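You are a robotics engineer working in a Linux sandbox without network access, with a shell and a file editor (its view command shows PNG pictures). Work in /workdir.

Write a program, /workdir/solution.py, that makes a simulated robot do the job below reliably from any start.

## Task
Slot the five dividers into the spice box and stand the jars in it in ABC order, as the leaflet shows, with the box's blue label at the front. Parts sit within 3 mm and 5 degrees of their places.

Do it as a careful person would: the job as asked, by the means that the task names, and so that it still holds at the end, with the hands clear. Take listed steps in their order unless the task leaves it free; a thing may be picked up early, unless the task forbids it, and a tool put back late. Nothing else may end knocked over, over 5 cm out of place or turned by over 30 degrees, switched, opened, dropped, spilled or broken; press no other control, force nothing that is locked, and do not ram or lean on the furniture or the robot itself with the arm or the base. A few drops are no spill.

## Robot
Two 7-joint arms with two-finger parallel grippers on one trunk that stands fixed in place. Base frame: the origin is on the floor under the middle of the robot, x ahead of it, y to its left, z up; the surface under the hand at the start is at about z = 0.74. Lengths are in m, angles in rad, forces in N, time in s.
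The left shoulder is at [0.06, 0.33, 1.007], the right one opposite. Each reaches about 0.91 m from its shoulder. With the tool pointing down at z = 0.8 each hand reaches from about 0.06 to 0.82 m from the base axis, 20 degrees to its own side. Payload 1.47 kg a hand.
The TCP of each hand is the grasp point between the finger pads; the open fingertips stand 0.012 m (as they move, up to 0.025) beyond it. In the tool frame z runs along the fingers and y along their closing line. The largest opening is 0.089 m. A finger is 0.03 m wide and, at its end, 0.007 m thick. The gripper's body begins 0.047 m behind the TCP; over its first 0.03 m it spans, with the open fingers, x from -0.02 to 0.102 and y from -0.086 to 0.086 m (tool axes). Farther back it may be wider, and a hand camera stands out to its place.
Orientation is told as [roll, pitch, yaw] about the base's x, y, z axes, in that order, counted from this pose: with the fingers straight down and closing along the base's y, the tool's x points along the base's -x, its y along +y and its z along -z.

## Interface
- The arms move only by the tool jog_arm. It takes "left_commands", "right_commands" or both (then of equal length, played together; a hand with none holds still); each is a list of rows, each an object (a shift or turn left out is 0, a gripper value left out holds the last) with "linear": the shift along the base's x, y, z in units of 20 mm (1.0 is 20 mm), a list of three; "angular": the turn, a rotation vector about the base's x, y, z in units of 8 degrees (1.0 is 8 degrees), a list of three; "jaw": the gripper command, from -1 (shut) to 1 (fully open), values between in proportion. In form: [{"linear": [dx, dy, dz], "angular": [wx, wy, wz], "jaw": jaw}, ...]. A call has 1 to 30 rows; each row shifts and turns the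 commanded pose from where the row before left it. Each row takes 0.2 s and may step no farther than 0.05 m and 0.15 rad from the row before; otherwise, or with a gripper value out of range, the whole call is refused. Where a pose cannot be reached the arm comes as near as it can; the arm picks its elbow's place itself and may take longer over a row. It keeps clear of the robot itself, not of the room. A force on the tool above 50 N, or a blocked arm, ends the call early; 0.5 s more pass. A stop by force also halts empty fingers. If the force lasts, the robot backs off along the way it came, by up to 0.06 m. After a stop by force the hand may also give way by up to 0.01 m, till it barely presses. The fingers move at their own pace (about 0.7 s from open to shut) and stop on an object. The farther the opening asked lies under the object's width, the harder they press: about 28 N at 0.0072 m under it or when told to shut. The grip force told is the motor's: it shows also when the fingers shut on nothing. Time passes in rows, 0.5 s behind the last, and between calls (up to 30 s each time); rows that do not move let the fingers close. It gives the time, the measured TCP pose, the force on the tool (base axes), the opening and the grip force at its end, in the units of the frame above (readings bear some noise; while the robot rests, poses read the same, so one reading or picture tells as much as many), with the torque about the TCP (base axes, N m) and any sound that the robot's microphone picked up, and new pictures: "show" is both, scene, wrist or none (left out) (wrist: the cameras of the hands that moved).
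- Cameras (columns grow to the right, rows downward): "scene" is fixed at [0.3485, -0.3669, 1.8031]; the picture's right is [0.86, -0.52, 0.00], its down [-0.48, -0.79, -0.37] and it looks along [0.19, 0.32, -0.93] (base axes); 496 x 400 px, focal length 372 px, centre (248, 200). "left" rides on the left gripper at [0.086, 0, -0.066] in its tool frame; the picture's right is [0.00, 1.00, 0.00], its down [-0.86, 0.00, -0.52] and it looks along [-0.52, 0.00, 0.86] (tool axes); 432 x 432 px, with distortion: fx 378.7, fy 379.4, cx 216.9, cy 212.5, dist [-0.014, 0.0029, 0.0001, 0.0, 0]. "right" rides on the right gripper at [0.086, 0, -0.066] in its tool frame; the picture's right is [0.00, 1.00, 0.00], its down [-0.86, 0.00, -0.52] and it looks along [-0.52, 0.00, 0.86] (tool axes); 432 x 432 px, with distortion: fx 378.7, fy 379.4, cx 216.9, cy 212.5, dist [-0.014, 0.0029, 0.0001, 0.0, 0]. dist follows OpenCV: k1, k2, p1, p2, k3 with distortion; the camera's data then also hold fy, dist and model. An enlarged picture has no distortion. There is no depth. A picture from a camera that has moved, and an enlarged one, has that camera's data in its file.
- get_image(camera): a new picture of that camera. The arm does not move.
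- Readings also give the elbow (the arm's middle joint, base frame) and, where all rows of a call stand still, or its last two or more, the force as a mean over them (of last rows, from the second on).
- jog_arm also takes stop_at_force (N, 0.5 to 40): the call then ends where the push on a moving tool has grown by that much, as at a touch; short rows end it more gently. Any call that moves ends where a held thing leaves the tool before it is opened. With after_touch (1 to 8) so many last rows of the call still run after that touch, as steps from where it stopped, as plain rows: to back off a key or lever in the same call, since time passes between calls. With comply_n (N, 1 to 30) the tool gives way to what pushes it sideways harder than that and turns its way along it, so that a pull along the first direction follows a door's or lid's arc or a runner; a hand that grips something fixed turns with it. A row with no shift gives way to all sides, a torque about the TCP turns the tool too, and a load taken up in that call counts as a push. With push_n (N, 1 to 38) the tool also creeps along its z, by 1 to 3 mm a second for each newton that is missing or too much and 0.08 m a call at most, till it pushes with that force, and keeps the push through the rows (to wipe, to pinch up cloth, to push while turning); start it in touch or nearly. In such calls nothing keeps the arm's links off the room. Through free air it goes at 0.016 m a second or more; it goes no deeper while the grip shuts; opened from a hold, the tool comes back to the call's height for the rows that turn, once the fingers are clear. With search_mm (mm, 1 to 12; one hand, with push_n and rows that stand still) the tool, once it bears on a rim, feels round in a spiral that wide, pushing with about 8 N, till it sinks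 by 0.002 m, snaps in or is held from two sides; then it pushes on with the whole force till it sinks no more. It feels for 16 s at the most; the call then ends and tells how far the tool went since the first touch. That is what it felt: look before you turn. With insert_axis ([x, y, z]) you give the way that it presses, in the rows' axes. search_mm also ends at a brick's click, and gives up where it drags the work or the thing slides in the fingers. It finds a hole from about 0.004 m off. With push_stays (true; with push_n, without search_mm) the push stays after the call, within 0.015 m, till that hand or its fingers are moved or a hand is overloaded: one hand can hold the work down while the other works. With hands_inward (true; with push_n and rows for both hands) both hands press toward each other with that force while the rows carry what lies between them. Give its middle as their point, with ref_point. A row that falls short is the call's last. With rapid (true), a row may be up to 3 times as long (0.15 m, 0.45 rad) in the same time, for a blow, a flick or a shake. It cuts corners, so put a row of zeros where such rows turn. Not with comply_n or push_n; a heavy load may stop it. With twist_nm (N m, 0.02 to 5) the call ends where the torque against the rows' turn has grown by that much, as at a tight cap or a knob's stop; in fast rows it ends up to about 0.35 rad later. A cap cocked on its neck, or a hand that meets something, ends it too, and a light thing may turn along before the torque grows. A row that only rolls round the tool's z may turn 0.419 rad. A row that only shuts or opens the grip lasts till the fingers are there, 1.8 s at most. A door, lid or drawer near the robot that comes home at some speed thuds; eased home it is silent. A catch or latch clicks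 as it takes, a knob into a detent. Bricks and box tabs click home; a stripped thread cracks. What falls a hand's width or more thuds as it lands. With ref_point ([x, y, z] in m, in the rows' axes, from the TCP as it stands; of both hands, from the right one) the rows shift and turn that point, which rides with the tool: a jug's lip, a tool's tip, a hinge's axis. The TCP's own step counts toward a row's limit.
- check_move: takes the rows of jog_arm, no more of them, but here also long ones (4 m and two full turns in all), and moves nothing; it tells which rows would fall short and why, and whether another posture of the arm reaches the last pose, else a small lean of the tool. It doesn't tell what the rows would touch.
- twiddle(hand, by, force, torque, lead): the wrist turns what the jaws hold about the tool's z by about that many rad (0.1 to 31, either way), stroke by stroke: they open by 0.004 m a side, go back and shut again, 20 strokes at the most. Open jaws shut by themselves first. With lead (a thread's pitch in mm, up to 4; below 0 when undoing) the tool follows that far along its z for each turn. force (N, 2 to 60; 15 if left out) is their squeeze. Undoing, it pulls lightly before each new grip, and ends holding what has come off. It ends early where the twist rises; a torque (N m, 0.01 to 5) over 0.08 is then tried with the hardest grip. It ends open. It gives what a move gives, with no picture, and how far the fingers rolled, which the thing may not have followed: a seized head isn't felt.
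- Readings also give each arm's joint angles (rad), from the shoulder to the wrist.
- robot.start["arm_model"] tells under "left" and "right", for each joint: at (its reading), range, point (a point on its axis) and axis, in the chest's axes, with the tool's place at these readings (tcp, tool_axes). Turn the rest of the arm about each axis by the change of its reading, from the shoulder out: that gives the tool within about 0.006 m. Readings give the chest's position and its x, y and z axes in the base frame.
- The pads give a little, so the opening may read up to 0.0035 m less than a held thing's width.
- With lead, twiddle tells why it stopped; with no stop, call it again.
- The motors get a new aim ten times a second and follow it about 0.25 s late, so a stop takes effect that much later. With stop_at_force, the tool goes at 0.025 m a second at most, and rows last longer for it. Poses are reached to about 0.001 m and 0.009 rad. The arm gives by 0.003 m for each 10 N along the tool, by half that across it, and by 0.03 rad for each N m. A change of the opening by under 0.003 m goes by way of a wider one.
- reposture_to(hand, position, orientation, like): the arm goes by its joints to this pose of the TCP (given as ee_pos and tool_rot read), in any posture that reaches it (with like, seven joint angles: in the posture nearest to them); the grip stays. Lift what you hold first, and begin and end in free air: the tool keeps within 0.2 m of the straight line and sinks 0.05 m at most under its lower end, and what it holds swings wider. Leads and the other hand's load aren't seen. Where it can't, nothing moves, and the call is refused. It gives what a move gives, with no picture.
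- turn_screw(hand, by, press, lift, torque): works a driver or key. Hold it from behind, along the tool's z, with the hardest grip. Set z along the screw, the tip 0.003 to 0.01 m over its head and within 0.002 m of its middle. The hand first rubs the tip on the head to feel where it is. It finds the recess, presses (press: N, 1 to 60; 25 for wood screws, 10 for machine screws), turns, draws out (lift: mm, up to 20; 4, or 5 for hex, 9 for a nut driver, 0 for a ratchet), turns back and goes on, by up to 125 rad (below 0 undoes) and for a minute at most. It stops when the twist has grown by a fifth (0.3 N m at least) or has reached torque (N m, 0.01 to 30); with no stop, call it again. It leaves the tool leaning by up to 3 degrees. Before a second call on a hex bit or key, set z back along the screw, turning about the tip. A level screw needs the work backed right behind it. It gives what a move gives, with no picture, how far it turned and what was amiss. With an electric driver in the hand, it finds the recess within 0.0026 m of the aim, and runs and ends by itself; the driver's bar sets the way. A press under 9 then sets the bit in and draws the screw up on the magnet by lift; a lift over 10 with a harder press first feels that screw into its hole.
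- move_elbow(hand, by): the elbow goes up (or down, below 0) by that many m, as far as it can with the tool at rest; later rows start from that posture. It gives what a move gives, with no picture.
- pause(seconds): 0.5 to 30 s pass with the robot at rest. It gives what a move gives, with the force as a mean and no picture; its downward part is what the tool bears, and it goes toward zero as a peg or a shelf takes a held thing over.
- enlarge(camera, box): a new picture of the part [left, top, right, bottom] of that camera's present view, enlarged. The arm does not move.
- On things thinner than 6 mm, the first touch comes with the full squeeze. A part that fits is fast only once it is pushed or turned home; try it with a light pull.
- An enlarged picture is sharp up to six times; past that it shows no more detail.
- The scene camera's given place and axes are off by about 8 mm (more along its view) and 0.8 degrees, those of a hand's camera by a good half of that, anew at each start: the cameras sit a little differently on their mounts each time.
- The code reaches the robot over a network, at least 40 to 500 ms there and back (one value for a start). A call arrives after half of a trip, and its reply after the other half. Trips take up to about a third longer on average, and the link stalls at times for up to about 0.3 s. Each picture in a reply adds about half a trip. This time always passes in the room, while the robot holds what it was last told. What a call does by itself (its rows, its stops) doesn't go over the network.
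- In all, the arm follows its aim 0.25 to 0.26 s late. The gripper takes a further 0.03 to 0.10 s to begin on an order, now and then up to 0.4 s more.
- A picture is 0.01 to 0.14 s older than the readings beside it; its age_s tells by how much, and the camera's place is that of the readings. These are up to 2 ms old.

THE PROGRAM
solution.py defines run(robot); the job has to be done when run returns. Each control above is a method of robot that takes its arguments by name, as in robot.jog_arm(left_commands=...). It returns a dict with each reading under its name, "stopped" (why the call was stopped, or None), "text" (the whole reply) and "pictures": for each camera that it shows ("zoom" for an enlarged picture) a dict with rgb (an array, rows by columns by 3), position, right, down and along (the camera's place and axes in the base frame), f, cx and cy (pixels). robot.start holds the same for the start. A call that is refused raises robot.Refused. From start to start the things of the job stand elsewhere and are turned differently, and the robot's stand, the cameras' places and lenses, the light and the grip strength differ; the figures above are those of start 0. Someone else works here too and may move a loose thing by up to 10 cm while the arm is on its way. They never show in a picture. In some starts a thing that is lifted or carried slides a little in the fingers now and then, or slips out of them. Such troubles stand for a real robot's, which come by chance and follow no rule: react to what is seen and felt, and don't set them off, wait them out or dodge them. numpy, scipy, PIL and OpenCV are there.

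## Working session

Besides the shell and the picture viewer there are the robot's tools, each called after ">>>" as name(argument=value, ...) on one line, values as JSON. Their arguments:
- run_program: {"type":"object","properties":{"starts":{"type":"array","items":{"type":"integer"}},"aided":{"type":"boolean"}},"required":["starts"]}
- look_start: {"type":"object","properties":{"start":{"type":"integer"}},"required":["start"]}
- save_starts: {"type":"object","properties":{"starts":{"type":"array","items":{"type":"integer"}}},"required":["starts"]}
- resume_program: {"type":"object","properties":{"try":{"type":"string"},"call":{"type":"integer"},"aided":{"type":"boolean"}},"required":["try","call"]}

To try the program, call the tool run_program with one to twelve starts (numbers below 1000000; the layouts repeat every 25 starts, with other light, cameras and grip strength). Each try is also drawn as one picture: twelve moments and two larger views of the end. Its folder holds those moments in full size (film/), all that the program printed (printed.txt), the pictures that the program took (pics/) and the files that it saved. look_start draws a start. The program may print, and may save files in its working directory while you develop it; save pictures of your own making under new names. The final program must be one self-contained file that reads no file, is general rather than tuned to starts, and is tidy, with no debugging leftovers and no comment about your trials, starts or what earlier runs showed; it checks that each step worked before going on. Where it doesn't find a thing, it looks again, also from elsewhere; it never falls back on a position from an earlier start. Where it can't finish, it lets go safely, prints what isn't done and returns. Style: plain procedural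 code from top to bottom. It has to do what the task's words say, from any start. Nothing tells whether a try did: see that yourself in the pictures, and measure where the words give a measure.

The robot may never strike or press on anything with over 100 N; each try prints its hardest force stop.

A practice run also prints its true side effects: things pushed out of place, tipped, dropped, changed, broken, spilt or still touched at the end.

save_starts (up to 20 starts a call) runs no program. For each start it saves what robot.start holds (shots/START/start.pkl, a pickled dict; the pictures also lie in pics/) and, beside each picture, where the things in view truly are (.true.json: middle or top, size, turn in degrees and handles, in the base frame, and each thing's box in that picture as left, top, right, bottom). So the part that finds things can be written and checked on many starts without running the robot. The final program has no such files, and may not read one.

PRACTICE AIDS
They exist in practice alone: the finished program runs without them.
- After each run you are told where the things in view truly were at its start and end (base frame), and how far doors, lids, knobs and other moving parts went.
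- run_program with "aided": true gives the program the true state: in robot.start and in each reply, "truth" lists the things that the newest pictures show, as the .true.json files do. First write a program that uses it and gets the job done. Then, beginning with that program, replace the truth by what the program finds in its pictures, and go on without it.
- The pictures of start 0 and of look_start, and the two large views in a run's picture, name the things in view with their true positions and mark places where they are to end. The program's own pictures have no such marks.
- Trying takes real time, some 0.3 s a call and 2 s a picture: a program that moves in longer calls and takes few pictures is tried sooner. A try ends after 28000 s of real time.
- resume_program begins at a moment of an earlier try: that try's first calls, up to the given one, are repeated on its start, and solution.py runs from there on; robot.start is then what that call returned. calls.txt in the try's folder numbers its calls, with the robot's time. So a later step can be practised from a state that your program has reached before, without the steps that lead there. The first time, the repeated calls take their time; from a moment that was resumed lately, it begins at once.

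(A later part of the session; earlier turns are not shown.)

```bash
cd /workdir && cat src/d_pics.py src/e_find.py src/f_lids.py src/g_room.py
```

```text
# ---------------------------------------------------------------- pictures

def make_view(hand, picture, opening, held=None):
    """A picture with its camera's data and a mask of the pixels that the fingers and a held block leave clear."""
    axes = np.stack([picture["right"], picture["down"], picture["along"]], 1)
    view = {"hand": hand, "rgb": picture["rgb"].astype(np.float32), "origin": np.array(picture["position"]),
            "axes": Rotation.from_matrix(axes).as_matrix(), "dist": picture.get("dist", (0.0, 0.0)),
            "focal": np.array([picture["f"], picture.get("fy", picture["f"])]),
            "centre": np.array([picture["cx"], picture["cy"]]) - 0.5}
    tool = view["axes"] @ (rotation([0.0, -CAMERA_SLANT, 0.0]) @ rotation(math.pi / 2 * UP)).T
    clear = np.zeros(view["rgb"].shape[:2], np.float32)
    clear[3:-3, 3:-3] = 1
    for low, high in list(hand_blocks(opening)[:10]) + ([] if held is None else [held]):
        corners = view["origin"] + (block_points(low - 0.003, high + 0.003, 1.0) - CAMERA_PLACE) @ tool.T
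        cv2.fillConvexPoly(clear, cv2.convexHull(project(view, corners).astype(np.int32)), 0)
    view["clear"] = clear
    return view


def camera(view, mount=None):
    """The camera's place and axes, corrected by its mount's shift and turn and by the table's true height."""
    mount = state["mount"][view["hand"]] if mount is None else mount
    return view["origin"] + view["axes"] @ mount[:3] + mount[6] * UP, view["axes"] @ rotation(mount[3:6])


def project(view, points, mount=None):
    origin, axes = camera(view, mount)
    seen = (points - origin) @ axes
    flat = seen[..., :2] / np.maximum(seen[..., 2:], 0.01)
    square = np.minimum((flat ** 2).sum(-1, keepdims=True), 1.5)
    return flat * (1 + view["dist"][0] * square + view["dist"][1] * square ** 2) * view["focal"] + view["centre"]


def sample(image, pixels):
    grid = pixels.reshape(-1, pixels.shape[-2], 2).astype(np.float32)
    return cv2.remap(image, grid, None, cv2.INTER_LINEAR).reshape(pixels.shape[:-1] + image.shape[2:])


def grid_points(half, pixel, z):
    """A level grid around the origin: rows along y, columns along x."""
    x, y = (pixel * np.arange(-round(h / pixel), round(h / pixel) + 1) for h in half)
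    return np.stack(np.broadcast_arrays(x[None], y[:, None], z), -1)


def colours_at(view, points):
    """The picture's colours at these points, and whether each is in clear view."""
    pixels = project(view, points)
    return sample(view["rgb"], pixels), sample(view["clear"], pixels) > 0.99


def shade(rgb):
    """A colour as logarithms: red over green, blue over green, and brightness."""
    logs = np.log(rgb + 6.0)
    return np.stack([logs[..., 0] - logs[..., 1], logs[..., 2] - logs[..., 1], np.log(rgb.mean(-1) + 6.0)], -1)


def table_shade(views):
    """The commonest shade in these pictures, which is the table's."""
    shades = np.concatenate([shade(cv2.blur(v["rgb"], (5, 5)))[v["clear"] > 0][::7] for v in views])
    counts, reds, blues = np.histogram2d(shades[:, 0], shades[:, 1], 60, [(-0.6, 0.6), (-0.6, 0.6)])
    red, blue = np.unravel_index(cv2.blur(counts, (3, 3)).argmax(), counts.shape)
    return np.median(shades[np.hypot(shades[:, 0] - reds[red], shades[:, 1] - blues[blue]) < 0.1], 0)


def shades_at(view, points):
    """The shade against the table's at these points, and whether each is in clear view."""
    rgb, seen = colours_at(view, points)
    return shade(rgb) - state["table shade"][view["hand"]], seen


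def is_wood(shades):
    return (shades[..., 0] > 0.13) & (shades[..., 1] < np.minimum(shades[..., 0] - 0.27, 0.02))


def is_bare(shades):
    return np.hypot(shades[..., 0], shades[..., 1]) < 0.085


# ---------------------------------------------------------------- finding the box and the dividers

def table_grid(z):
    return grid_points(MAP_HALF, MAP_PIXEL, z) + MAP_MIDDLE


def wood_map(views, z):
    """1 where all views show wood at this height, -1 where one does not, 0 where none looks."""
    seen_any, other = False, False
    for view in views:
        shades, seen = shades_at(view, table_grid(z))
        seen_any, other = seen_any | seen, other | (seen & ~is_wood(shades))
    return (seen_any - 2.0 * other).astype(np.float32)


def best_match(field, pattern):
    """The pose at which a pattern, a function of its own x and y, fits the map best, and how well (up to 1)."""
    best = (-2.0, None)
    for yaw in np.radians(np.arange(-180, 0, 3)):
        x, y, _ = np.abs(local((0, 0, yaw), grid_points((0.18, 0.18), MAP_PIXEL, 0))).transpose(2, 0, 1)
        kernel = pattern(x, y).astype(np.float32)
        scores = cv2.filter2D(field, -1, kernel / np.abs(kernel).sum(), borderType=cv2.BORDER_CONSTANT)
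        if scores.max() > best[0]:
            best = (scores.max(), np.r_[table_grid(0).reshape(-1, 3)[scores.argmax(), :2], yaw])
    return best


def box_pattern(x, y):
    outside = np.maximum(x - BOX_HALF[0], y - BOX_HALF[1])
    return np.select([outside < -0.014, outside < 0, outside < 0.014], [0.1, 1, -1])


def rack_pattern(x, y):
    body = np.maximum(x - 0.072, y - 0.083)
    stubs = np.maximum(x - DIVIDER_LENGTH["long"] / 2, np.abs(y - RACK_PITCH) - 0.005)
    return np.select([body < 0, stubs < 0, (body < 0.05) & (x > 0.09) | (body < 0.015) & (y > 0.083)], [0.4, 4, -0.7])


def outline(half, z, end_span, side_span, count):
    """Points and outward normals on the ends and sides of a level rectangle, within the spans from its middle."""
    points, normals = [], []
    for sign in (1, -1):
        for t in np.r_[np.linspace(*end_span, count), -np.linspace(*end_span, count)]:
            points.append((sign * half[0], t, z))
            normals.append((sign, 0, 0))
        for t in np.r_[np.linspace(*side_span, count), -np.linspace(*side_span, count)]:
            points.append((t, sign * half[1], z))
            normals.append((0, sign, 0))
    return np.array(points), np.array(normals, float)


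def box_outline():
    return outline(BOX_HALF, BOX_RIM, (0.003, 0.088), (0.003, 0.117), 16)


def divider_outline(kind):
    half = DIVIDER_LENGTH[kind] / 2
    return outline((half, DIVIDER_THICK / 2), RACKED_TOP, (0.0002, 0.0008), (0.078, half - 0.004), 5)


def wood_edges(view, pose, shape, reach):
    """Where the wood ends near each point of an outline whose side face is turned away from the camera.

    Gives the points' indices, the edges' pixels and the outward directions in the picture.
    """
    points, normals = place(pose, shape[0]), place((0, 0, pose[2]), shape[1])
    pixels = project(view, points)
    along = unit(project(view, points + 0.001 * np.cross(normals, UP)) - pixels)
    outward = np.c_[-along[:, 1], along[:, 0]]
    scale = ((project(view, points + 0.001 * normals) - pixels) * outward).sum(1) / 0.001
    outward *= np.sign(scale)[:, None]
    steps = np.arange(-1, 1.001, 1 / 48) * (reach * np.median(np.abs(scale)) + 2.5)
    lines = pixels[:, None] + steps[:, None] * outward[:, None]
    rgb = sum(sample(view["rgb"], lines + k * along[:, None]) for k in (-1, 0, 1)) / 3
    table = state["table shade"][view["hand"]]
    warmth = rgb @ [math.exp(-table[0]), -0.5, -0.5 * math.exp(-table[1])]
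    fall = -gaussian_filter1d(warmth, 0.7 / (steps[1] - steps[0]), order=1, mode="nearest")
    index, peak = np.arange(len(points)), fall.argmax(1)
    weight = np.maximum(fall - 0.5 * fall.max(1, keepdims=True), 0) * (np.abs(steps - steps[peak, None]) < 2)
    edge = (weight * steps).sum(1) / (weight.sum(1) + 1e-9)
    inner, outer = (np.abs(steps - edge[:, None] - side).argmin(1) for side in (-2.5, 2.5))
    good = (((camera(view)[0] - points) * normals).sum(1) < 0.004) & (sample(view["clear"], lines).min(1) > 0.99)
    good &= is_wood(shade(rgb[index, inner]) - table) & (warmth[index, outer] < 0.55 * warmth[index, inner])
    return index[good], (pixels + edge[:, None] * outward)[good], outward[good]


def edge_errors(views, edges, pose, shape, mount=None):
    return np.concatenate([((project(view, place(pose, shape[0][index]), mount) - pixels) * outward).sum(1)
                           for view, (index, pixels, outward) in zip(views, edges)])


def fit_outline(views, pose, shape, reaches_in_turn=(0.008, 0.003, 0.0015)):
    """Move a pose till its outline lies on the wood's edges; None unless both an end and a side bear it out."""
    start = np.array(pose, float)
    for reach in reaches_in_turn:
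        edges = [wood_edges(view, pose, shape, reach) for view in views]
        pose = least_squares(lambda p: np.r_[edge_errors(views, edges, p, shape), (p - start) * (30, 30, 3)],
                             pose, loss="soft_l1", f_scale=0.4, x_scale=0.001).x
    close = np.abs(edge_errors(views, edges, pose, shape)) < 3.0
    normals = np.concatenate([shape[1][index] for index, _, _ in edges])[close]
    return pose if np.abs(normals).sum(0)[:2].min() >= 0.12 * len(shape[0]) and close.mean() > 0.6 else None


def still_there(view, pose, shape):
    """Whether the wood's edges are where this pose has them, as far as the view shows that."""
    points, normals = place(pose, shape[0]), place((0, 0, pose[2]), shape[1])
    in_view = (((camera(view)[0] - points) * normals).sum(1) < 0.004) & colours_at(view, points[None])[1][0]
    return len(wood_edges(view, pose, shape, 0.003)[0]) >= 0.6 * in_view.sum() - 1


def calibrate(hand, views, pose, box_known):
    """Fit how the camera sits on its mount, and the box's pose, to the box's rim in several views.

    Gives the pose and the share of the edges that agree with it.
    """
    shape, start = box_outline(), np.array(pose, float)
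    weights = np.r_[np.full(3, 2e4 if box_known else 1.0), np.full(7, 60.0)]
    for reach in (0.014, 0.006, 0.002, 0.0015):
        edges = [wood_edges(view, pose, shape, reach) for view in views]

        def errors(x):
            found = edge_errors(views, edges, x[:3], shape, x[3:10]) + x[10]
            return np.r_[found, (x[:10] - np.r_[start, np.zeros(7)]) * weights, 3 * x[10]]

        fit = least_squares(errors, np.r_[pose, state["mount"][hand], 0.0], loss="soft_l1", f_scale=0.3, x_scale=0.001)
        pose, state["mount"][hand] = fit.x[:3], fit.x[3:10]
    state['dbg']=fit  #dbg
    return pose, (np.abs(fit.fun[:-11]) < 0.7).sum() / max(len(fit.fun) - 11, 50 * len(views))


# ---------------------------------------------------------------- finding the jars

def word_picture(word):
    """A word in bold capitals, 69 pixels high."""
    letters = []
    for letter in word.upper():
        drawn = cv2.putText(np.zeros((120, 120), np.uint8), letter, (20, 90), cv2.FONT_HERSHEY_SIMPLEX, 2.6, 255, 14)
        left, top, width, height = cv2.boundingRect(drawn)
        before, ink, after = LETTERS[letter]
        glyph = cv2.resize(drawn[top:top + height, left:left + width], (ink, 69))
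        letters.append(np.pad(glyph, ((20, 20), (before, after))))
    return np.hstack(letters).astype(np.float32)


def lid_prints():
    """Each jar's name as printed on its lid, at every turn in steps of 6 degrees, for correlating."""
    prints = []
    for name, (_, ink) in JARS.items():
        word = word_picture(name)
        size = np.array(word.shape[::-1])
        word = cv2.GaussianBlur(word if ink > 0 else cv2.erode(word, np.ones((5, 5))), (0, 0), size[0] / 60)
        for yaw in np.radians(np.arange(0, 360, 6)):
            spots = local((0, 0, yaw), lid_spots(0))[:, :2] * [1, -1] * size[0] / PRINT_WIDTH + size / 2
            marks = ink * sample(word, spots[None])[0]
            prints.append(marks)
    return fine_detail(np.array(prints)).reshape(len(JARS), 60, -1)


def lid_spots(z):
    grid = grid_points((0.02, 0.02), 0.0008, z)
    return grid[np.hypot(grid[..., 0], grid[..., 1]) < 0.0195]


def fine_detail(marks):
    """Brightness over a lid (last axis) without the slow changes that the light makes, scaled to length one."""
    x, y, _ = 50 * lid_spots(0).T
    slow = np.linalg.qr(np.c_[np.ones_like(x), x, y, x * y, x * x, y * y])[0]
    return unit(marks - marks @ slow @ slow.T)


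def round_places(view, z):
    """Where the picture shows a lid-sized circle at this height."""
    origin, axes = camera(view)
    distance = (z - origin[2]) / min(axes[2, 2], -0.5)
    grid = grid_points((0.8 * distance,) * 2, 0.001, z) + at_height(origin + 1.25 * distance * axes[:, 2], 0)
    rgb, seen = colours_at(view, grid)
    logs = cv2.GaussianBlur(np.log(rgb + 12.0), (0, 0), 0.8)
    shades = np.dstack([logs[..., 1], 2 * (logs[..., 0] - logs[..., 1]), 2 * (logs[..., 2] - logs[..., 1])])
    slope = ((np.gradient(shades, axis=1) + 1j * np.gradient(shades, axis=0)) ** 2).sum(2)
    slope *= cv2.erode(seen.astype(np.uint8), np.ones((5, 5))) / (np.abs(slope) + 0.0006)
    x, y, _ = grid_points((0.025, 0.025), 0.001, 0).transpose(2, 0, 1)
    ring = np.exp(-((np.hypot(x, y) - LID_RADIUS) / 0.001) ** 2 + 2j * np.arctan2(y, x))
    ring /= np.abs(ring).sum()
    score = cv2.filter2D(slope.real, -1, ring.real) + cv2.filter2D(slope.imag, -1, ring.imag)
    return grid[(score > 0.42) & (score == cv2.dilate(score, np.ones((13, 13))))]


def centre_lid(view, centre):
    """Move a lid's middle till its circle lies on the edge that stands against the background."""
    normals = np.array([toward(angle) for angle in np.radians(np.arange(0, 360, 6))])
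    for reach in (0.003, 0.0015):
        steps = np.linspace(-reach, reach, 25)
        rgb, seen = colours_at(view, centre + (LID_RADIUS + steps)[:, None] * normals[:, None])
        change = np.linalg.norm(gaussian_filter1d(rgb, 0.0004 / (steps[1] - steps[0]), 1, 1, mode="nearest"), axis=2)
        weight = np.maximum(change - 0.7 * change.max(1, keepdims=True), 1e-9)
        edge = (weight * steps).sum(1) / weight.sum(1)
        good = seen.all(1) & (normals @ (camera(view)[0] - centre) < JAR_RADIUS)
        shift = least_squares(lambda s: np.r_[normals[good, :2] @ s - edge[good], 0.1 * s], [0.0, 0.0],
                              loss="cauchy", f_scale=0.0003, x_scale=0.001).x
        centre = centre + at_height(shift, 0)
    return centre


def read_lid(view, centre):
    """How well a lid fits each jar by its print and its colour, and the yaw that each reading gives."""
    shifts = grid_points((0.001, 0.001), 0.0005, 0).reshape(-1, 1, 3)
    blur = 0.0005 * view["focal"][0] / np.linalg.norm(centre - view["origin"])
    softened = cv2.GaussianBlur(view["rgb"], (0, 0), math.sqrt(max(blur ** 2 - 0.5, 0.01)))
    rgb, seen = colours_at(dict(view, rgb=softened), lid_spots(0) + centre + shifts)
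    if seen.mean() < 0.97:
        return np.full(len(JARS), -1.0), np.zeros(len(JARS))
    match = (state["prints"] @ fine_detail(rgb.mean(2)).T).max(2)
    jars, turn = np.arange(len(JARS)), match.argmax(1)
    before, peak, after = (match[jars, (turn + k) % 60] for k in (-1, 0, 1))
    yaws = np.radians(6 * (turn + 0.5 * (after - before) / (2 * peak - before - after + 1e-9)))
    colour = np.median(shade(rgb), (0, 1)) - state["table shade"][view["hand"]]
    wanted = np.array([lid_shade for lid_shade, _ in JARS.values()])
    glare = np.clip((wanted[:, :2] @ colour[:2]) / (wanted[:, :2] ** 2).sum(1), 0.4, 1.3)
    misfit = np.c_[colour[:2] - glare[:, None] * wanted[:, :2], 0.2 * (colour[2] - wanted[:, 2])]
    state['dbg']=(peak,colour,peak-match[jars,(turn+30)%60])  #dbg
    return peak - np.clip(0.7 * np.linalg.norm(misfit, axis=1) - 0.05, 0, 0.35), yaws


def lids_in(view, z):
    """The lids that a picture shows at this height, as (name, pose, fit)."""
    found = {}
    for centre in round_places(view, z):
        centre = centre_lid(view, centre)
        fits, yaws = read_lid(view, centre)
        best = fits.argmax()
        name = list(JARS)[best]
        if fits[best] > max(LID_FIT, found.get(name, (0, 0))[1]):
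            found[name] = (np.r_[centre[:2], wrap(yaws[best])], fits[best])
    return found


# ---------------------------------------------------------------- room for the hand

def prism(pose, half, top, radius=0.0):
    """An upright obstacle with a rectangular footprint, grown by a radius."""
    return [*pose, *half, radius, top]


def box_prisms(box):
    walls = [prism(box, BOX_HALF, BOX_FLOOR)]
    for sign in (1, -1):
        x, y = sign * (BOX_HALF - BOX_WALL / 2)
        walls.append(prism(combine(box, (x, 0, 0)), (BOX_WALL / 2, BOX_HALF[1]), BOX_RIM))
        walls.append(prism(combine(box, (0, y, 0)), (BOX_HALF[0], BOX_WALL / 2), BOX_RIM))
    return walls


def rack_prisms():
    rails = [prism(combine(state["rack"], (x, 0, 0)), (0.008, 0.092), TABLE + 0.03) for x in (-0.06, 0.06)]
    return rails + [prism(state["rack"], (0.068, 0.092), TABLE + 0.008)]


def divider_prism(kind, pose):
    return prism(pose, (DIVIDER_LENGTH[kind] / 2, DIVIDER_THICK / 2), BOX_RIM if in_box(pose) else RACKED_TOP)


def cell(name):
    line, column = divmod(list(JARS).index(name), 4)
    return combine(state["box"], ((column - 1.5) * PITCH, (1 - line) * PITCH, 0.0))


def in_box(point, margin=0.0):
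    return (np.abs(local(state["box"], at_height(point, 0))[:2]) < BOX_HALF + margin).all()


def lid_height(pose):
    return (BOX_FLOOR if in_box(pose) else TABLE) + JAR_HEIGHT


def jar_prism(pose):
    return prism(pose, (0.0, 0.0), lid_height(pose), JAR_RADIUS)


def obstacles(without=None):
    """All that stands on the table, but for the jar of that name or the racked divider of that number."""
    found = box_prisms(state["box"]) + rack_prisms()
    found += [divider_prism(kind, combine(state["box"], spot)) for kind, spot in state["fitted"]]
    found += [divider_prism(RACK_ORDER[key], pose) for key, pose in state["racked"].items() if key != without]
    return found + [jar_prism(pose) for key, pose in state["jars"].items() if key != without]


def gaps(points, prisms):
    """The distance of each point (rows) from each prism (columns), roughly; below zero inside."""
    x, y, yaw, half_x, half_y, radius, top = np.array(prisms).T
    flat = (points[:, :1] - x + 1j * (points[:, 1:2] - y)) * np.exp(-1j * yaw)
    along, across = np.abs(flat.real) - half_x, np.abs(flat.imag) - half_y
    beside = np.hypot(np.maximum(along, 0), np.maximum(across, 0)) + np.minimum(np.maximum(along, across), 0)
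    return np.maximum(beside - radius, points[:, 2:] - top)


def on_map(field, points):
    index = np.rint((points[..., :2] - MAP_MIDDLE[:2] + MAP_HALF) / MAP_PIXEL).astype(int)
    return field[np.clip(index[..., 1], 0, field.shape[0] - 1), np.clip(index[..., 0], 0, field.shape[1] - 1)]


@functools.lru_cache(maxsize=None)
def hand_points(opening):
    blocks = hand_blocks(opening)
    return np.concatenate([block_points(*block, 0.005 if k in (0, 5) else 0.012) for k, block in enumerate(blocks)])


def room(tool, opening, prisms):
    """The hand's least distance from these obstacles, the table and the leaflet."""
    points = tool[0] + hand_points(opening) @ tool[1].T
    over_leaflet = 0.5 * (points[:, 2] - on_map(state["heights"], points)).min()
    low = points[points[:, 2] < 0.85]
    return min(over_leaflet, gaps(low, prisms).min()) if len(low) else over_leaflet


def map_table(views):
    """Note where the table's top is, and how high the leaflet stands, which leans back from its foot."""
    grid = table_grid(TABLE)
    bare, seen_any = False, False
    for view in views:
        shades, seen = shades_at(dict(view, rgb=cv2.blur(view["rgb"], (3, 3))), grid)
        bare, seen_any = bare | (seen & is_bare(shades)), seen_any | seen
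    bare = binary_opening(bare, np.ones((5, 5)))
    known = gaps(grid.reshape(-1, 3) + UP * -1, obstacles()).min(1).reshape(bare.shape) < 0.03
    unknown = binary_opening(seen_any & ~bare & ~known, np.ones((12, 6)))
    behind_table = (np.cumsum(bare, axis=1) > 25) & (grid[..., 0] > 0.6)
    rise = 2.1 * MAP_PIXEL * np.cumsum(np.maximum.accumulate(unknown & behind_table, axis=1), axis=1)
    state["heights"] = TABLE + np.minimum(cv2.dilate(rise, np.ones((11, 3))), 0.28)
    state["surface"] = binary_closing(bare | known, np.ones((9, 9))) & (state["heights"] == TABLE)


def free_spots(name, keep_clear=()):
    """Places on the table where a jar could wait, with room all round."""
    spots = table_grid(TABLE)[::5, ::5].reshape(-1, 3)
    spots = spots[on_map(binary_erosion(state["surface"], np.ones((41, 41))), spots)]
    return spots[gaps(spots - UP, obstacles(name) + list(keep_clear)).min(1) > JAR_RADIUS + 0.035]
```

```bash
cd /workdir && cat src/h_look.py src/i_jars.py
```

```text
# ---------------------------------------------------------------- looking

def look(hand, held=None):
    """A new view of this hand's camera; held is a block of the tool frame that hides a part of it."""
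    picture = state["robot"].get_image(camera=hand)["pictures"][hand]
    view = make_view(hand, picture, reading(hand, "gripper_width"), held)
    keep(hand, picture, held)  #dbg
    return view


def view_pose(hand, target, distance, wrist=0.0, slant=(0.0, 0.0)):
    """A tool pose whose camera looks at the target with this slant, or as near to that as the arm can."""
    out = bearing(hand, target)
    for change in sorted(np.arange(-0.5, 0.9, 0.05), key=abs):
        for twist in (0.0, 0.5, -0.5, 1.0, -1.0):
            lean = np.array(slant) + change * toward(out)[:2]
            axes = tool_axes(out + wrist + twist, lean) @ rotation([0.0, CAMERA_SLANT, 0.0])
            tool = target - distance * tool_axes(0, lean)[:, 2] - axes @ CAMERA_PLACE, axes
            if tool[0][2] > TRAVEL_HEIGHT and reaches(hand, *tool) and wrist_bend(hand, *tool) > 0.3:
                if room(tool, FULL_OPENING, [FAR_AWAY]) > 0.012:
                    return tool
    return None


def look_at(hand, target, distance, wrist=0.0, slant=(0.0, 0.0)):
    """Look at a target with the empty hand; gives a list with the view, which is empty if the arm can't."""
    goal = view_pose(hand, np.array(target, float), distance, wrist, slant)
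    if goal is None:
        return []
    use(hand)
    travel(hand, goal, opening=FULL_OPENING, within=0.03)
    return [look(hand)]


def nearer_hand(point):
    return "left" if point[1] > 0 else "right"


def look_over(hand, spots):
    return [view for x, y in spots for view in look_at(hand, (x, y, TABLE), 0.56)]


def spot_box(views):
    score, pose = best_match(wood_map(views, BOX_RIM - 0.007), box_pattern)
    note('spot box', round(score, 2), pose.round(3))  #dbg
    return pose if score > 0.55 else None


def calibrate_hand(hand, views, box_known):
    """Calibrate a hand's camera on the box, which is looked at from several sides."""
    for distance in (0.32, 0.38, 0.44):
        middle = at_height(state["box"], BOX_RIM)
        for wrist, slant in ((-2.0, 0.45), (0.0, 0.0), (2.0, 0.45)):
            views = views + look_at(hand, middle, distance, wrist, -slant * toward(bearing(hand, middle) + wrist)[:2])
        box, agreeing = calibrate(hand, views, state["box"], box_known)
        note('calibrated', hand, round(agreeing, 2), box.round(4), (1000 * state["mount"][hand]).round(1))  #dbg
        if agreeing > 0.6:
            state["box"] = box
            return views
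        state["mount"][hand], box_known = np.zeros(7), False
        views = look_at(hand, middle, 0.56)
        box = spot_box(views)
        state["box"] = state["box"] if box is None else box
    raise RuntimeError(f"the {hand} camera could not be calibrated on the box")


def label_share(views, side):
    """How much of the label's place on a long wall (side: 1 or -1 along the box's y) is not wood; None if unseen."""
    grid = grid_points((0.052, 0.009), 0.003, 0)
    points = place(state["box"], np.dstack([grid[..., 0], grid[..., 2] + side * BOX_HALF[1], grid[..., 1] + 0.77]))
    normal = side * toward(state["box"][2] + math.pi / 2)
    shares = []
    for view in views:
        shades, seen = shades_at(view, points)
        if seen.mean() > 0.6 and unit(view["origin"] - points[3, 17]) @ normal > 0.22:
            shares.append(1 - is_wood(shades)[seen].mean())
    return min(shares, default=None)


def find_label(views):
    """Turn the box's frame so that its y runs from the label's wall to the back."""
    for side in (-1, 1):
        normal = side * toward(state["box"][2] + math.pi / 2)
        wall = at_height(state["box"], 0.77) + BOX_HALF[1] * normal
        if label_share(views, side) is None:
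            hand = nearer_hand(wall + 0.2 * normal)
            facing = wrap(angle_of(normal) - bearing(hand, wall))
            views = views + look_at(hand, wall, 0.33, np.clip(facing, -2.0, 2.0), -0.45 * normal[:2])
    front, back = (0.5 if share is None else share for share in (label_share(views, -1), label_share(views, 1)))
    note('label', front, back)  #dbg
    if abs(front - back) < 0.25:
        raise RuntimeError("the box's label was not found")
    if back > front:
        state["box"] = combine(state["box"], (0, 0, math.pi))


def measure_box(hand):
    """Look at the box from above and note its pose; if it has been moved, search for it. Gives the views."""
    guess = state["box"]
    for wrist in (0.0, 1.3, -1.3):
        views = look_at(hand, at_height(guess, BOX_RIM), 0.32, wrist)
        pose = fit_outline(views, guess, box_outline()) if views else None
        if pose is not None:
            note('box', hand, (1000 * (pose - state["box"])).round(1))  #dbg
            state["box"] = pose
            return views
        pose = spot_box(look_at(hand, at_height(guess, BOX_RIM), 0.52, wrist))
        if pose is not None:
            guess = np.r_[pose[:2], guess[2] + wrap(2 * (pose[2] - guess[2])) / 2]
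    raise RuntimeError("the box was not found")


def spot_rack(views):
    """The rack's rough pose in these views."""
    field = wood_map(views, RACKED_TOP - 0.01)
    field[(np.abs(local(state["box"], table_grid(0))[..., :2]) < BOX_HALF + 0.012).all(-1)] = -1
    score, rack = best_match(field, rack_pattern)
    note('rack', round(score, 2), rack.round(3))  #dbg
    return rack


def find_rack(guess):
    """Look at the rack from above and note its pose, which the two long dividers in it give."""
    for wrist in (0.0, 1.3, -1.3, 0.6):
        views = look_at("right", at_height(guess, RACKED_TOP), 0.42, wrist)
        guess = spot_rack(views) if views else guess
        ends = [fit_outline(views, combine(guess, (0, y, 0)), divider_outline("long")) if views else None
                for y in (-RACK_PITCH, RACK_PITCH)]
        if ends[0] is not None and ends[1] is not None:
            state["rack"] = rack = np.mean(ends, 0)
            note('rack found', rack.round(4), (1000 * (ends[1] - ends[0])).round(1))  #dbg
            state["racked"] = {k: combine(rack, (0, (k - 2) * RACK_PITCH, 0)) for k in range(len(RACK_ORDER))}
            return
    raise RuntimeError("the dividers were not found")


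def note_jars(views):
    """Note the jars that these views show standing on the table or in the box; gives their names."""
    best = {}
    for view, floor in itertools.product(views, (TABLE, BOX_FLOOR)):
        for name, (pose, fit) in lids_in(view, floor + JAR_HEIGHT).items():
            if fit > best.get(name, 0) and in_box(pose) == (floor == BOX_FLOOR):
                best[name], state["jars"][name] = fit, pose
    return set(best)


def survey():
    """Find the box, the dividers, the jars and the free table, and calibrate both hand cameras."""
    views = {}
    for hand, spots in SURVEY_SPOTS.items():
        views[hand] = look_over(hand, spots)
        state["table shade"][hand] = table_shade(views[hand])
    state["box"] = spot_box(views["left"] + views["right"])
    if state["box"] is None:
        state["box"] = spot_box(look_over("left", [(0.6, 0.1)]) + look_over("right", [(0.6, -0.1), (0.6, -0.3)]))
    if state["box"] is None:
        raise RuntimeError("the box was not found")
    close = calibrate_hand("right", views["right"], False)
    find_rack(spot_rack(views["right"] + views["left"]))
    close += calibrate_hand("left", views["left"], True)
    find_label(close)
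    note_jars(close)
    for x, y in ((0.55, 0.25), (0.78, 0.15), (0.78, 0.4), (0.5, 0.45), (0.45, 0.05)):
        if len(state["jars"]) < len(JARS):
            note_jars(look_at("left", (x, y, TABLE), 0.42, 0.8))
    note('jars', {k: v.round(3).tolist() for k, v in state["jars"].items()})  #dbg
    map_table(close + views["right"] + views["left"])


# ---------------------------------------------------------------- handling jars

def holds(hand, width):
    return width - 0.0037 < reading(hand, "gripper_width") < width + 0.004


def grasp_as_made(hand, pose):
    """The tool's present pose in the frame of a thing that the fingers have just centred between them."""
    point, axes = tool_pose(hand)
    across = unit(axes[:, 1] * [1, 1, 0])
    middle = at_height(pose, 0) + across * (across @ (point - at_height(pose, 0)))
    return local((*middle[:2], pose[2]), point), rotation(-pose[2] * UP) @ axes


def withdraw(hand, opening):
    """Open the fingers and lift the hand clear."""
    set_opening(hand, opening)
    point, axes = tool_pose(hand)
    state["aim"][hand] = point, axes
    move(hand, [(at_height(point, max(point[2] + 0.02, TRAVEL_HEIGHT)), axes)], 0.08, rest=1)


def jar_grasps(tilt):
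    """Tool poses on a jar that stands on the table, in its own frame, all round at this tilt."""
    turns = [tool_axes(heading, tilt * toward(heading)[:2]) for heading in np.radians(np.arange(0, 360, 15))]
    return [((TABLE + JAR_HEIGHT - 0.015) * UP - 0.012 * axes[:, 2], axes) for axes in turns]


def on_jar(pose, grasp):
    return on_thing(pose, grasp, lid_height(pose) - TABLE - JAR_HEIGHT)


def before_jar(tool):
    """Where the hand looks at a jar before it closes in."""
    return shifted(tool, 0.05 * (1 + tool[1][2, 2]) * UP - 0.05 * tool[1][:, 2])


def carried(tool, grasp):
    """The tool over this pose, high enough for its jar to pass over the others."""
    return at_height(tool[0], grasp[0][2] + JAR_HEIGHT + 0.02), tool[1]


def jar_ease(hand, pose, grasp, prisms):
    """How well the hand can hold a jar at this pose: its room, a little less for a strained arm; below 0 if not."""
    tool = on_jar(pose, grasp)
    if not all(reaches(hand, *t, FULL_STRETCH) for t in (tool, before_jar(tool), carried(tool, grasp))):
        return -1.0
    strain = max(np.linalg.norm(wrist_span(hand, *carried(tool, grasp))) - 0.6, 0.0)
    free = min(room(tool, JAR_OPENING, prisms), room(before_jar(tool), JAR_OPENING, prisms), 0.01)
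    return free - 0.0015 if free < 0.002 else free * (1 - 12 * strain - 0.05 * abs(wrist_angle(hand, *tool))) + 0.001


def plan_into_cell(name):
    """The hand and the upright grasp that take a jar straight to its cell, or None."""
    prisms, best = obstacles(name), (0.001, None)
    for hand in SHOULDER:
        for grasp in jar_grasps(0.0):
            at_cell = jar_ease(hand, cell(name), grasp, prisms)
            if at_cell > best[0]:
                at_jar = jar_ease(hand, state["jars"][name], grasp, prisms)
                best = max(best, (min(at_cell, at_jar), (hand, grasp, cell(name))), key=lambda b: b[0])
        if best[0] > 0.004:
            break
    return best[1]


def plan_aside(name, keep_clear=()):
    """The hand, the grasp and the free spot for bringing a jar within the left hand's easy reach, or None."""
    pose, prisms = state["jars"][name], obstacles(name)
    spots = free_spots(name, keep_clear)
    spots = spots[np.abs(np.linalg.norm(spots[:, :2] - SHOULDER["left"][:2], axis=1) - 0.53) < 0.11]
    spots = spots[np.argsort(np.linalg.norm(spots[:, :2] - pose[:2], axis=1))]
    for tilt in np.radians([0, 15, 30, 45, 58]):
        options = [(jar_ease(hand, pose, grasp, prisms), hand, grasp) for hand in SHOULDER for grasp in jar_grasps(tilt)]
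        for ease, hand, grasp in sorted(options, key=lambda option: -option[0])[:4]:
            for spot in spots[:400:3] if ease > 0.002 else []:
                for turn in (0.0, 0.5, -0.5, 1.0, -1.0, 1.5, -1.5):
                    goal = np.r_[spot[:2], wrap(pose[2] + turn)]
                    if jar_ease(hand, goal, grasp, prisms) > 0.005:
                        return hand, grasp, goal
    return None


def find_jar(name):
    """Look for a jar around where it was last seen, then all over the table."""
    last = state["jars"].get(name, np.array([0.6, 0.25, 0.0]))
    for x, y in [last[:2], last[:2]] + SURVEY_SPOTS["left"] + SURVEY_SPOTS["right"]:
        hand = "left" if y > -0.12 else "right"
        if name in note_jars(look_at(hand, (x, y, TABLE + 0.04), 0.38)):
            return
    raise RuntimeError(f"the {name} jar was not found")


def take_jar(hand, name, grasp):
    """Look at a jar from close by, grip it and lift it; gives the grasp as made, or None if it isn't in the hand."""
    pose = state["jars"][name]
    use(hand)
    if travel(hand, before_jar(on_jar(pose, grasp)), opening=JAR_OPENING):
        return None
    seen = lids_in(look(hand), lid_height(pose))
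    note('take', name, hand, pose.round(3), np.degrees(heading_and_lean(on_jar(pose, grasp)[1])[0]).round(), np.degrees(np.linalg.norm(heading_and_lean(grasp[1])[1])).round(), {k: round(float(v[1]), 2) for k, v in seen.items()}, name in seen and (1000 * (seen[name][0] - pose)).round(1))  #dbg
    if name not in seen or np.linalg.norm(seen[name][0][:2] - pose[:2]) > 0.005:
        return None
    state["jars"][name] = seen[name][0]
    if abs(wrap(seen[name][0][2] - pose[2])) > 0.12:
        return None
    pose = seen[name][0]
    tool = on_jar(pose, grasp)
    if move(hand, [tool], 0.05, stop_at_force=5.0) or settle(hand, tool, 0.0015, 2):
        withdraw(hand, JAR_OPENING)
        return None
    set_opening(hand, 0.0)
    if holds(hand, 2 * JAR_RADIUS):
        made = grasp_as_made(hand, pose)
        made = shifted(made, (TABLE + JAR_HEIGHT - lid_height(pose)) * UP)
        move(hand, [carried(tool, grasp)], 0.08, rest=1)
        if holds(hand, 2 * JAR_RADIUS):
            return made
    note('LOST', name, reading(hand, 'gripper_width'), tool_pose(hand)[0] - tool[0])  #dbg
    withdraw(hand, JAR_OPENING)
    return None


def lower_jar(hand, grasp, goal):
    """Carry the held jar over a pose and lower it till it touches; gives whether it stands on the floor there."""
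    tool = on_jar(goal, grasp)
    above, near = carried(tool, grasp), shifted(tool, 0.008 * UP)
    if travel(hand, above, above[0][2], 0.15) or settle(hand, above, 0.0015, 2):
        return False
    look(hand)  #dbg
    if not (move(hand, [near], 0.05, stop_at_force=3.0) or settle(hand, near, 0.0008, 3)):
        move(hand, [shifted(tool, -0.005 * UP)], 0.015, stop_at_force=2.5)
    note('set', (1000 * (tool_pose(hand)[0] - tool[0])).round(1), reading(hand, 'wrist_force'), reading(hand, 'gripper_width'))  #dbg
    return tool_pose(hand)[0][2] < tool[0][2] + 0.02


def set_jar_down(hand, name, grasp, goal):
    """Stand the held jar at a pose, or else back where it came from; gives whether it is seen standing after."""
    for spot in (goal, state["jars"][name]):
        down = lower_jar(hand, grasp, spot)
        if not holds(hand, 2 * JAR_RADIUS):
            break
        if down:
            state["jars"][name] = spot
            set_opening(hand, JAR_OPENING)
            move(hand, [before_jar(on_jar(spot, grasp))], 0.06, rest=1)
            seen = note_jars([look(hand)])
            note('stood', name, name in seen, (1000 * local(spot, at_height(state["jars"][name], 0))[:2]).round(1), np.degrees(wrap(state["jars"][name][2] - spot[2])).round(1))  #dbg
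            return name in seen
    note('LOST in carry', name, reading(hand, 'gripper_width'), tool_pose(hand)[0])  #dbg
    withdraw(hand, JAR_OPENING)
    return False


def shift_jar(name, plan):
    hand, grasp, goal = plan
    made = take_jar(hand, name, grasp)
    if made is None or not set_jar_down(hand, name, made, goal):
        find_jar(name)


def set_aside(name, keep_clear=()):
    """Bring a jar to a free spot; if its neighbours are in the hand's way, bring the nearest of them instead."""
    others = [other for other, pose in state["jars"].items() if not in_box(pose) or other == name]
    for other in sorted(others, key=lambda o: np.linalg.norm(state["jars"][o][:2] - state["jars"][name][:2]))[:4]:
        plan = plan_aside(other, list(keep_clear) + [prism(state["jars"][name], (0, 0), 1.0, 0.08)] * (other != name))
        if plan is not None:
            note('aside', other, plan[0], plan[2].round(3))  #dbg
            return shift_jar(other, plan)
    raise RuntimeError(f"the {name} jar is out of reach")


def in_place(name, within=0.0018):
    error = state["jars"][name] - cell(name)
    return np.linalg.norm(error[:2]) < within and abs(wrap(error[2])) < 28 * within


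def stand_jar(name):
    """Stand a jar in its cell, with its label to the front."""
    if name not in state["jars"]:
        find_jar(name)
    for attempt in range(10):
        if in_place(name, 0.0018 if attempt < 5 else 0.0026):
            return
        plan = plan_into_cell(name)
        if plan is None:
            set_aside(name)
        else:
            shift_jar(name, plan)
    raise RuntimeError(f"the {name} jar could not be stood in its cell")
```

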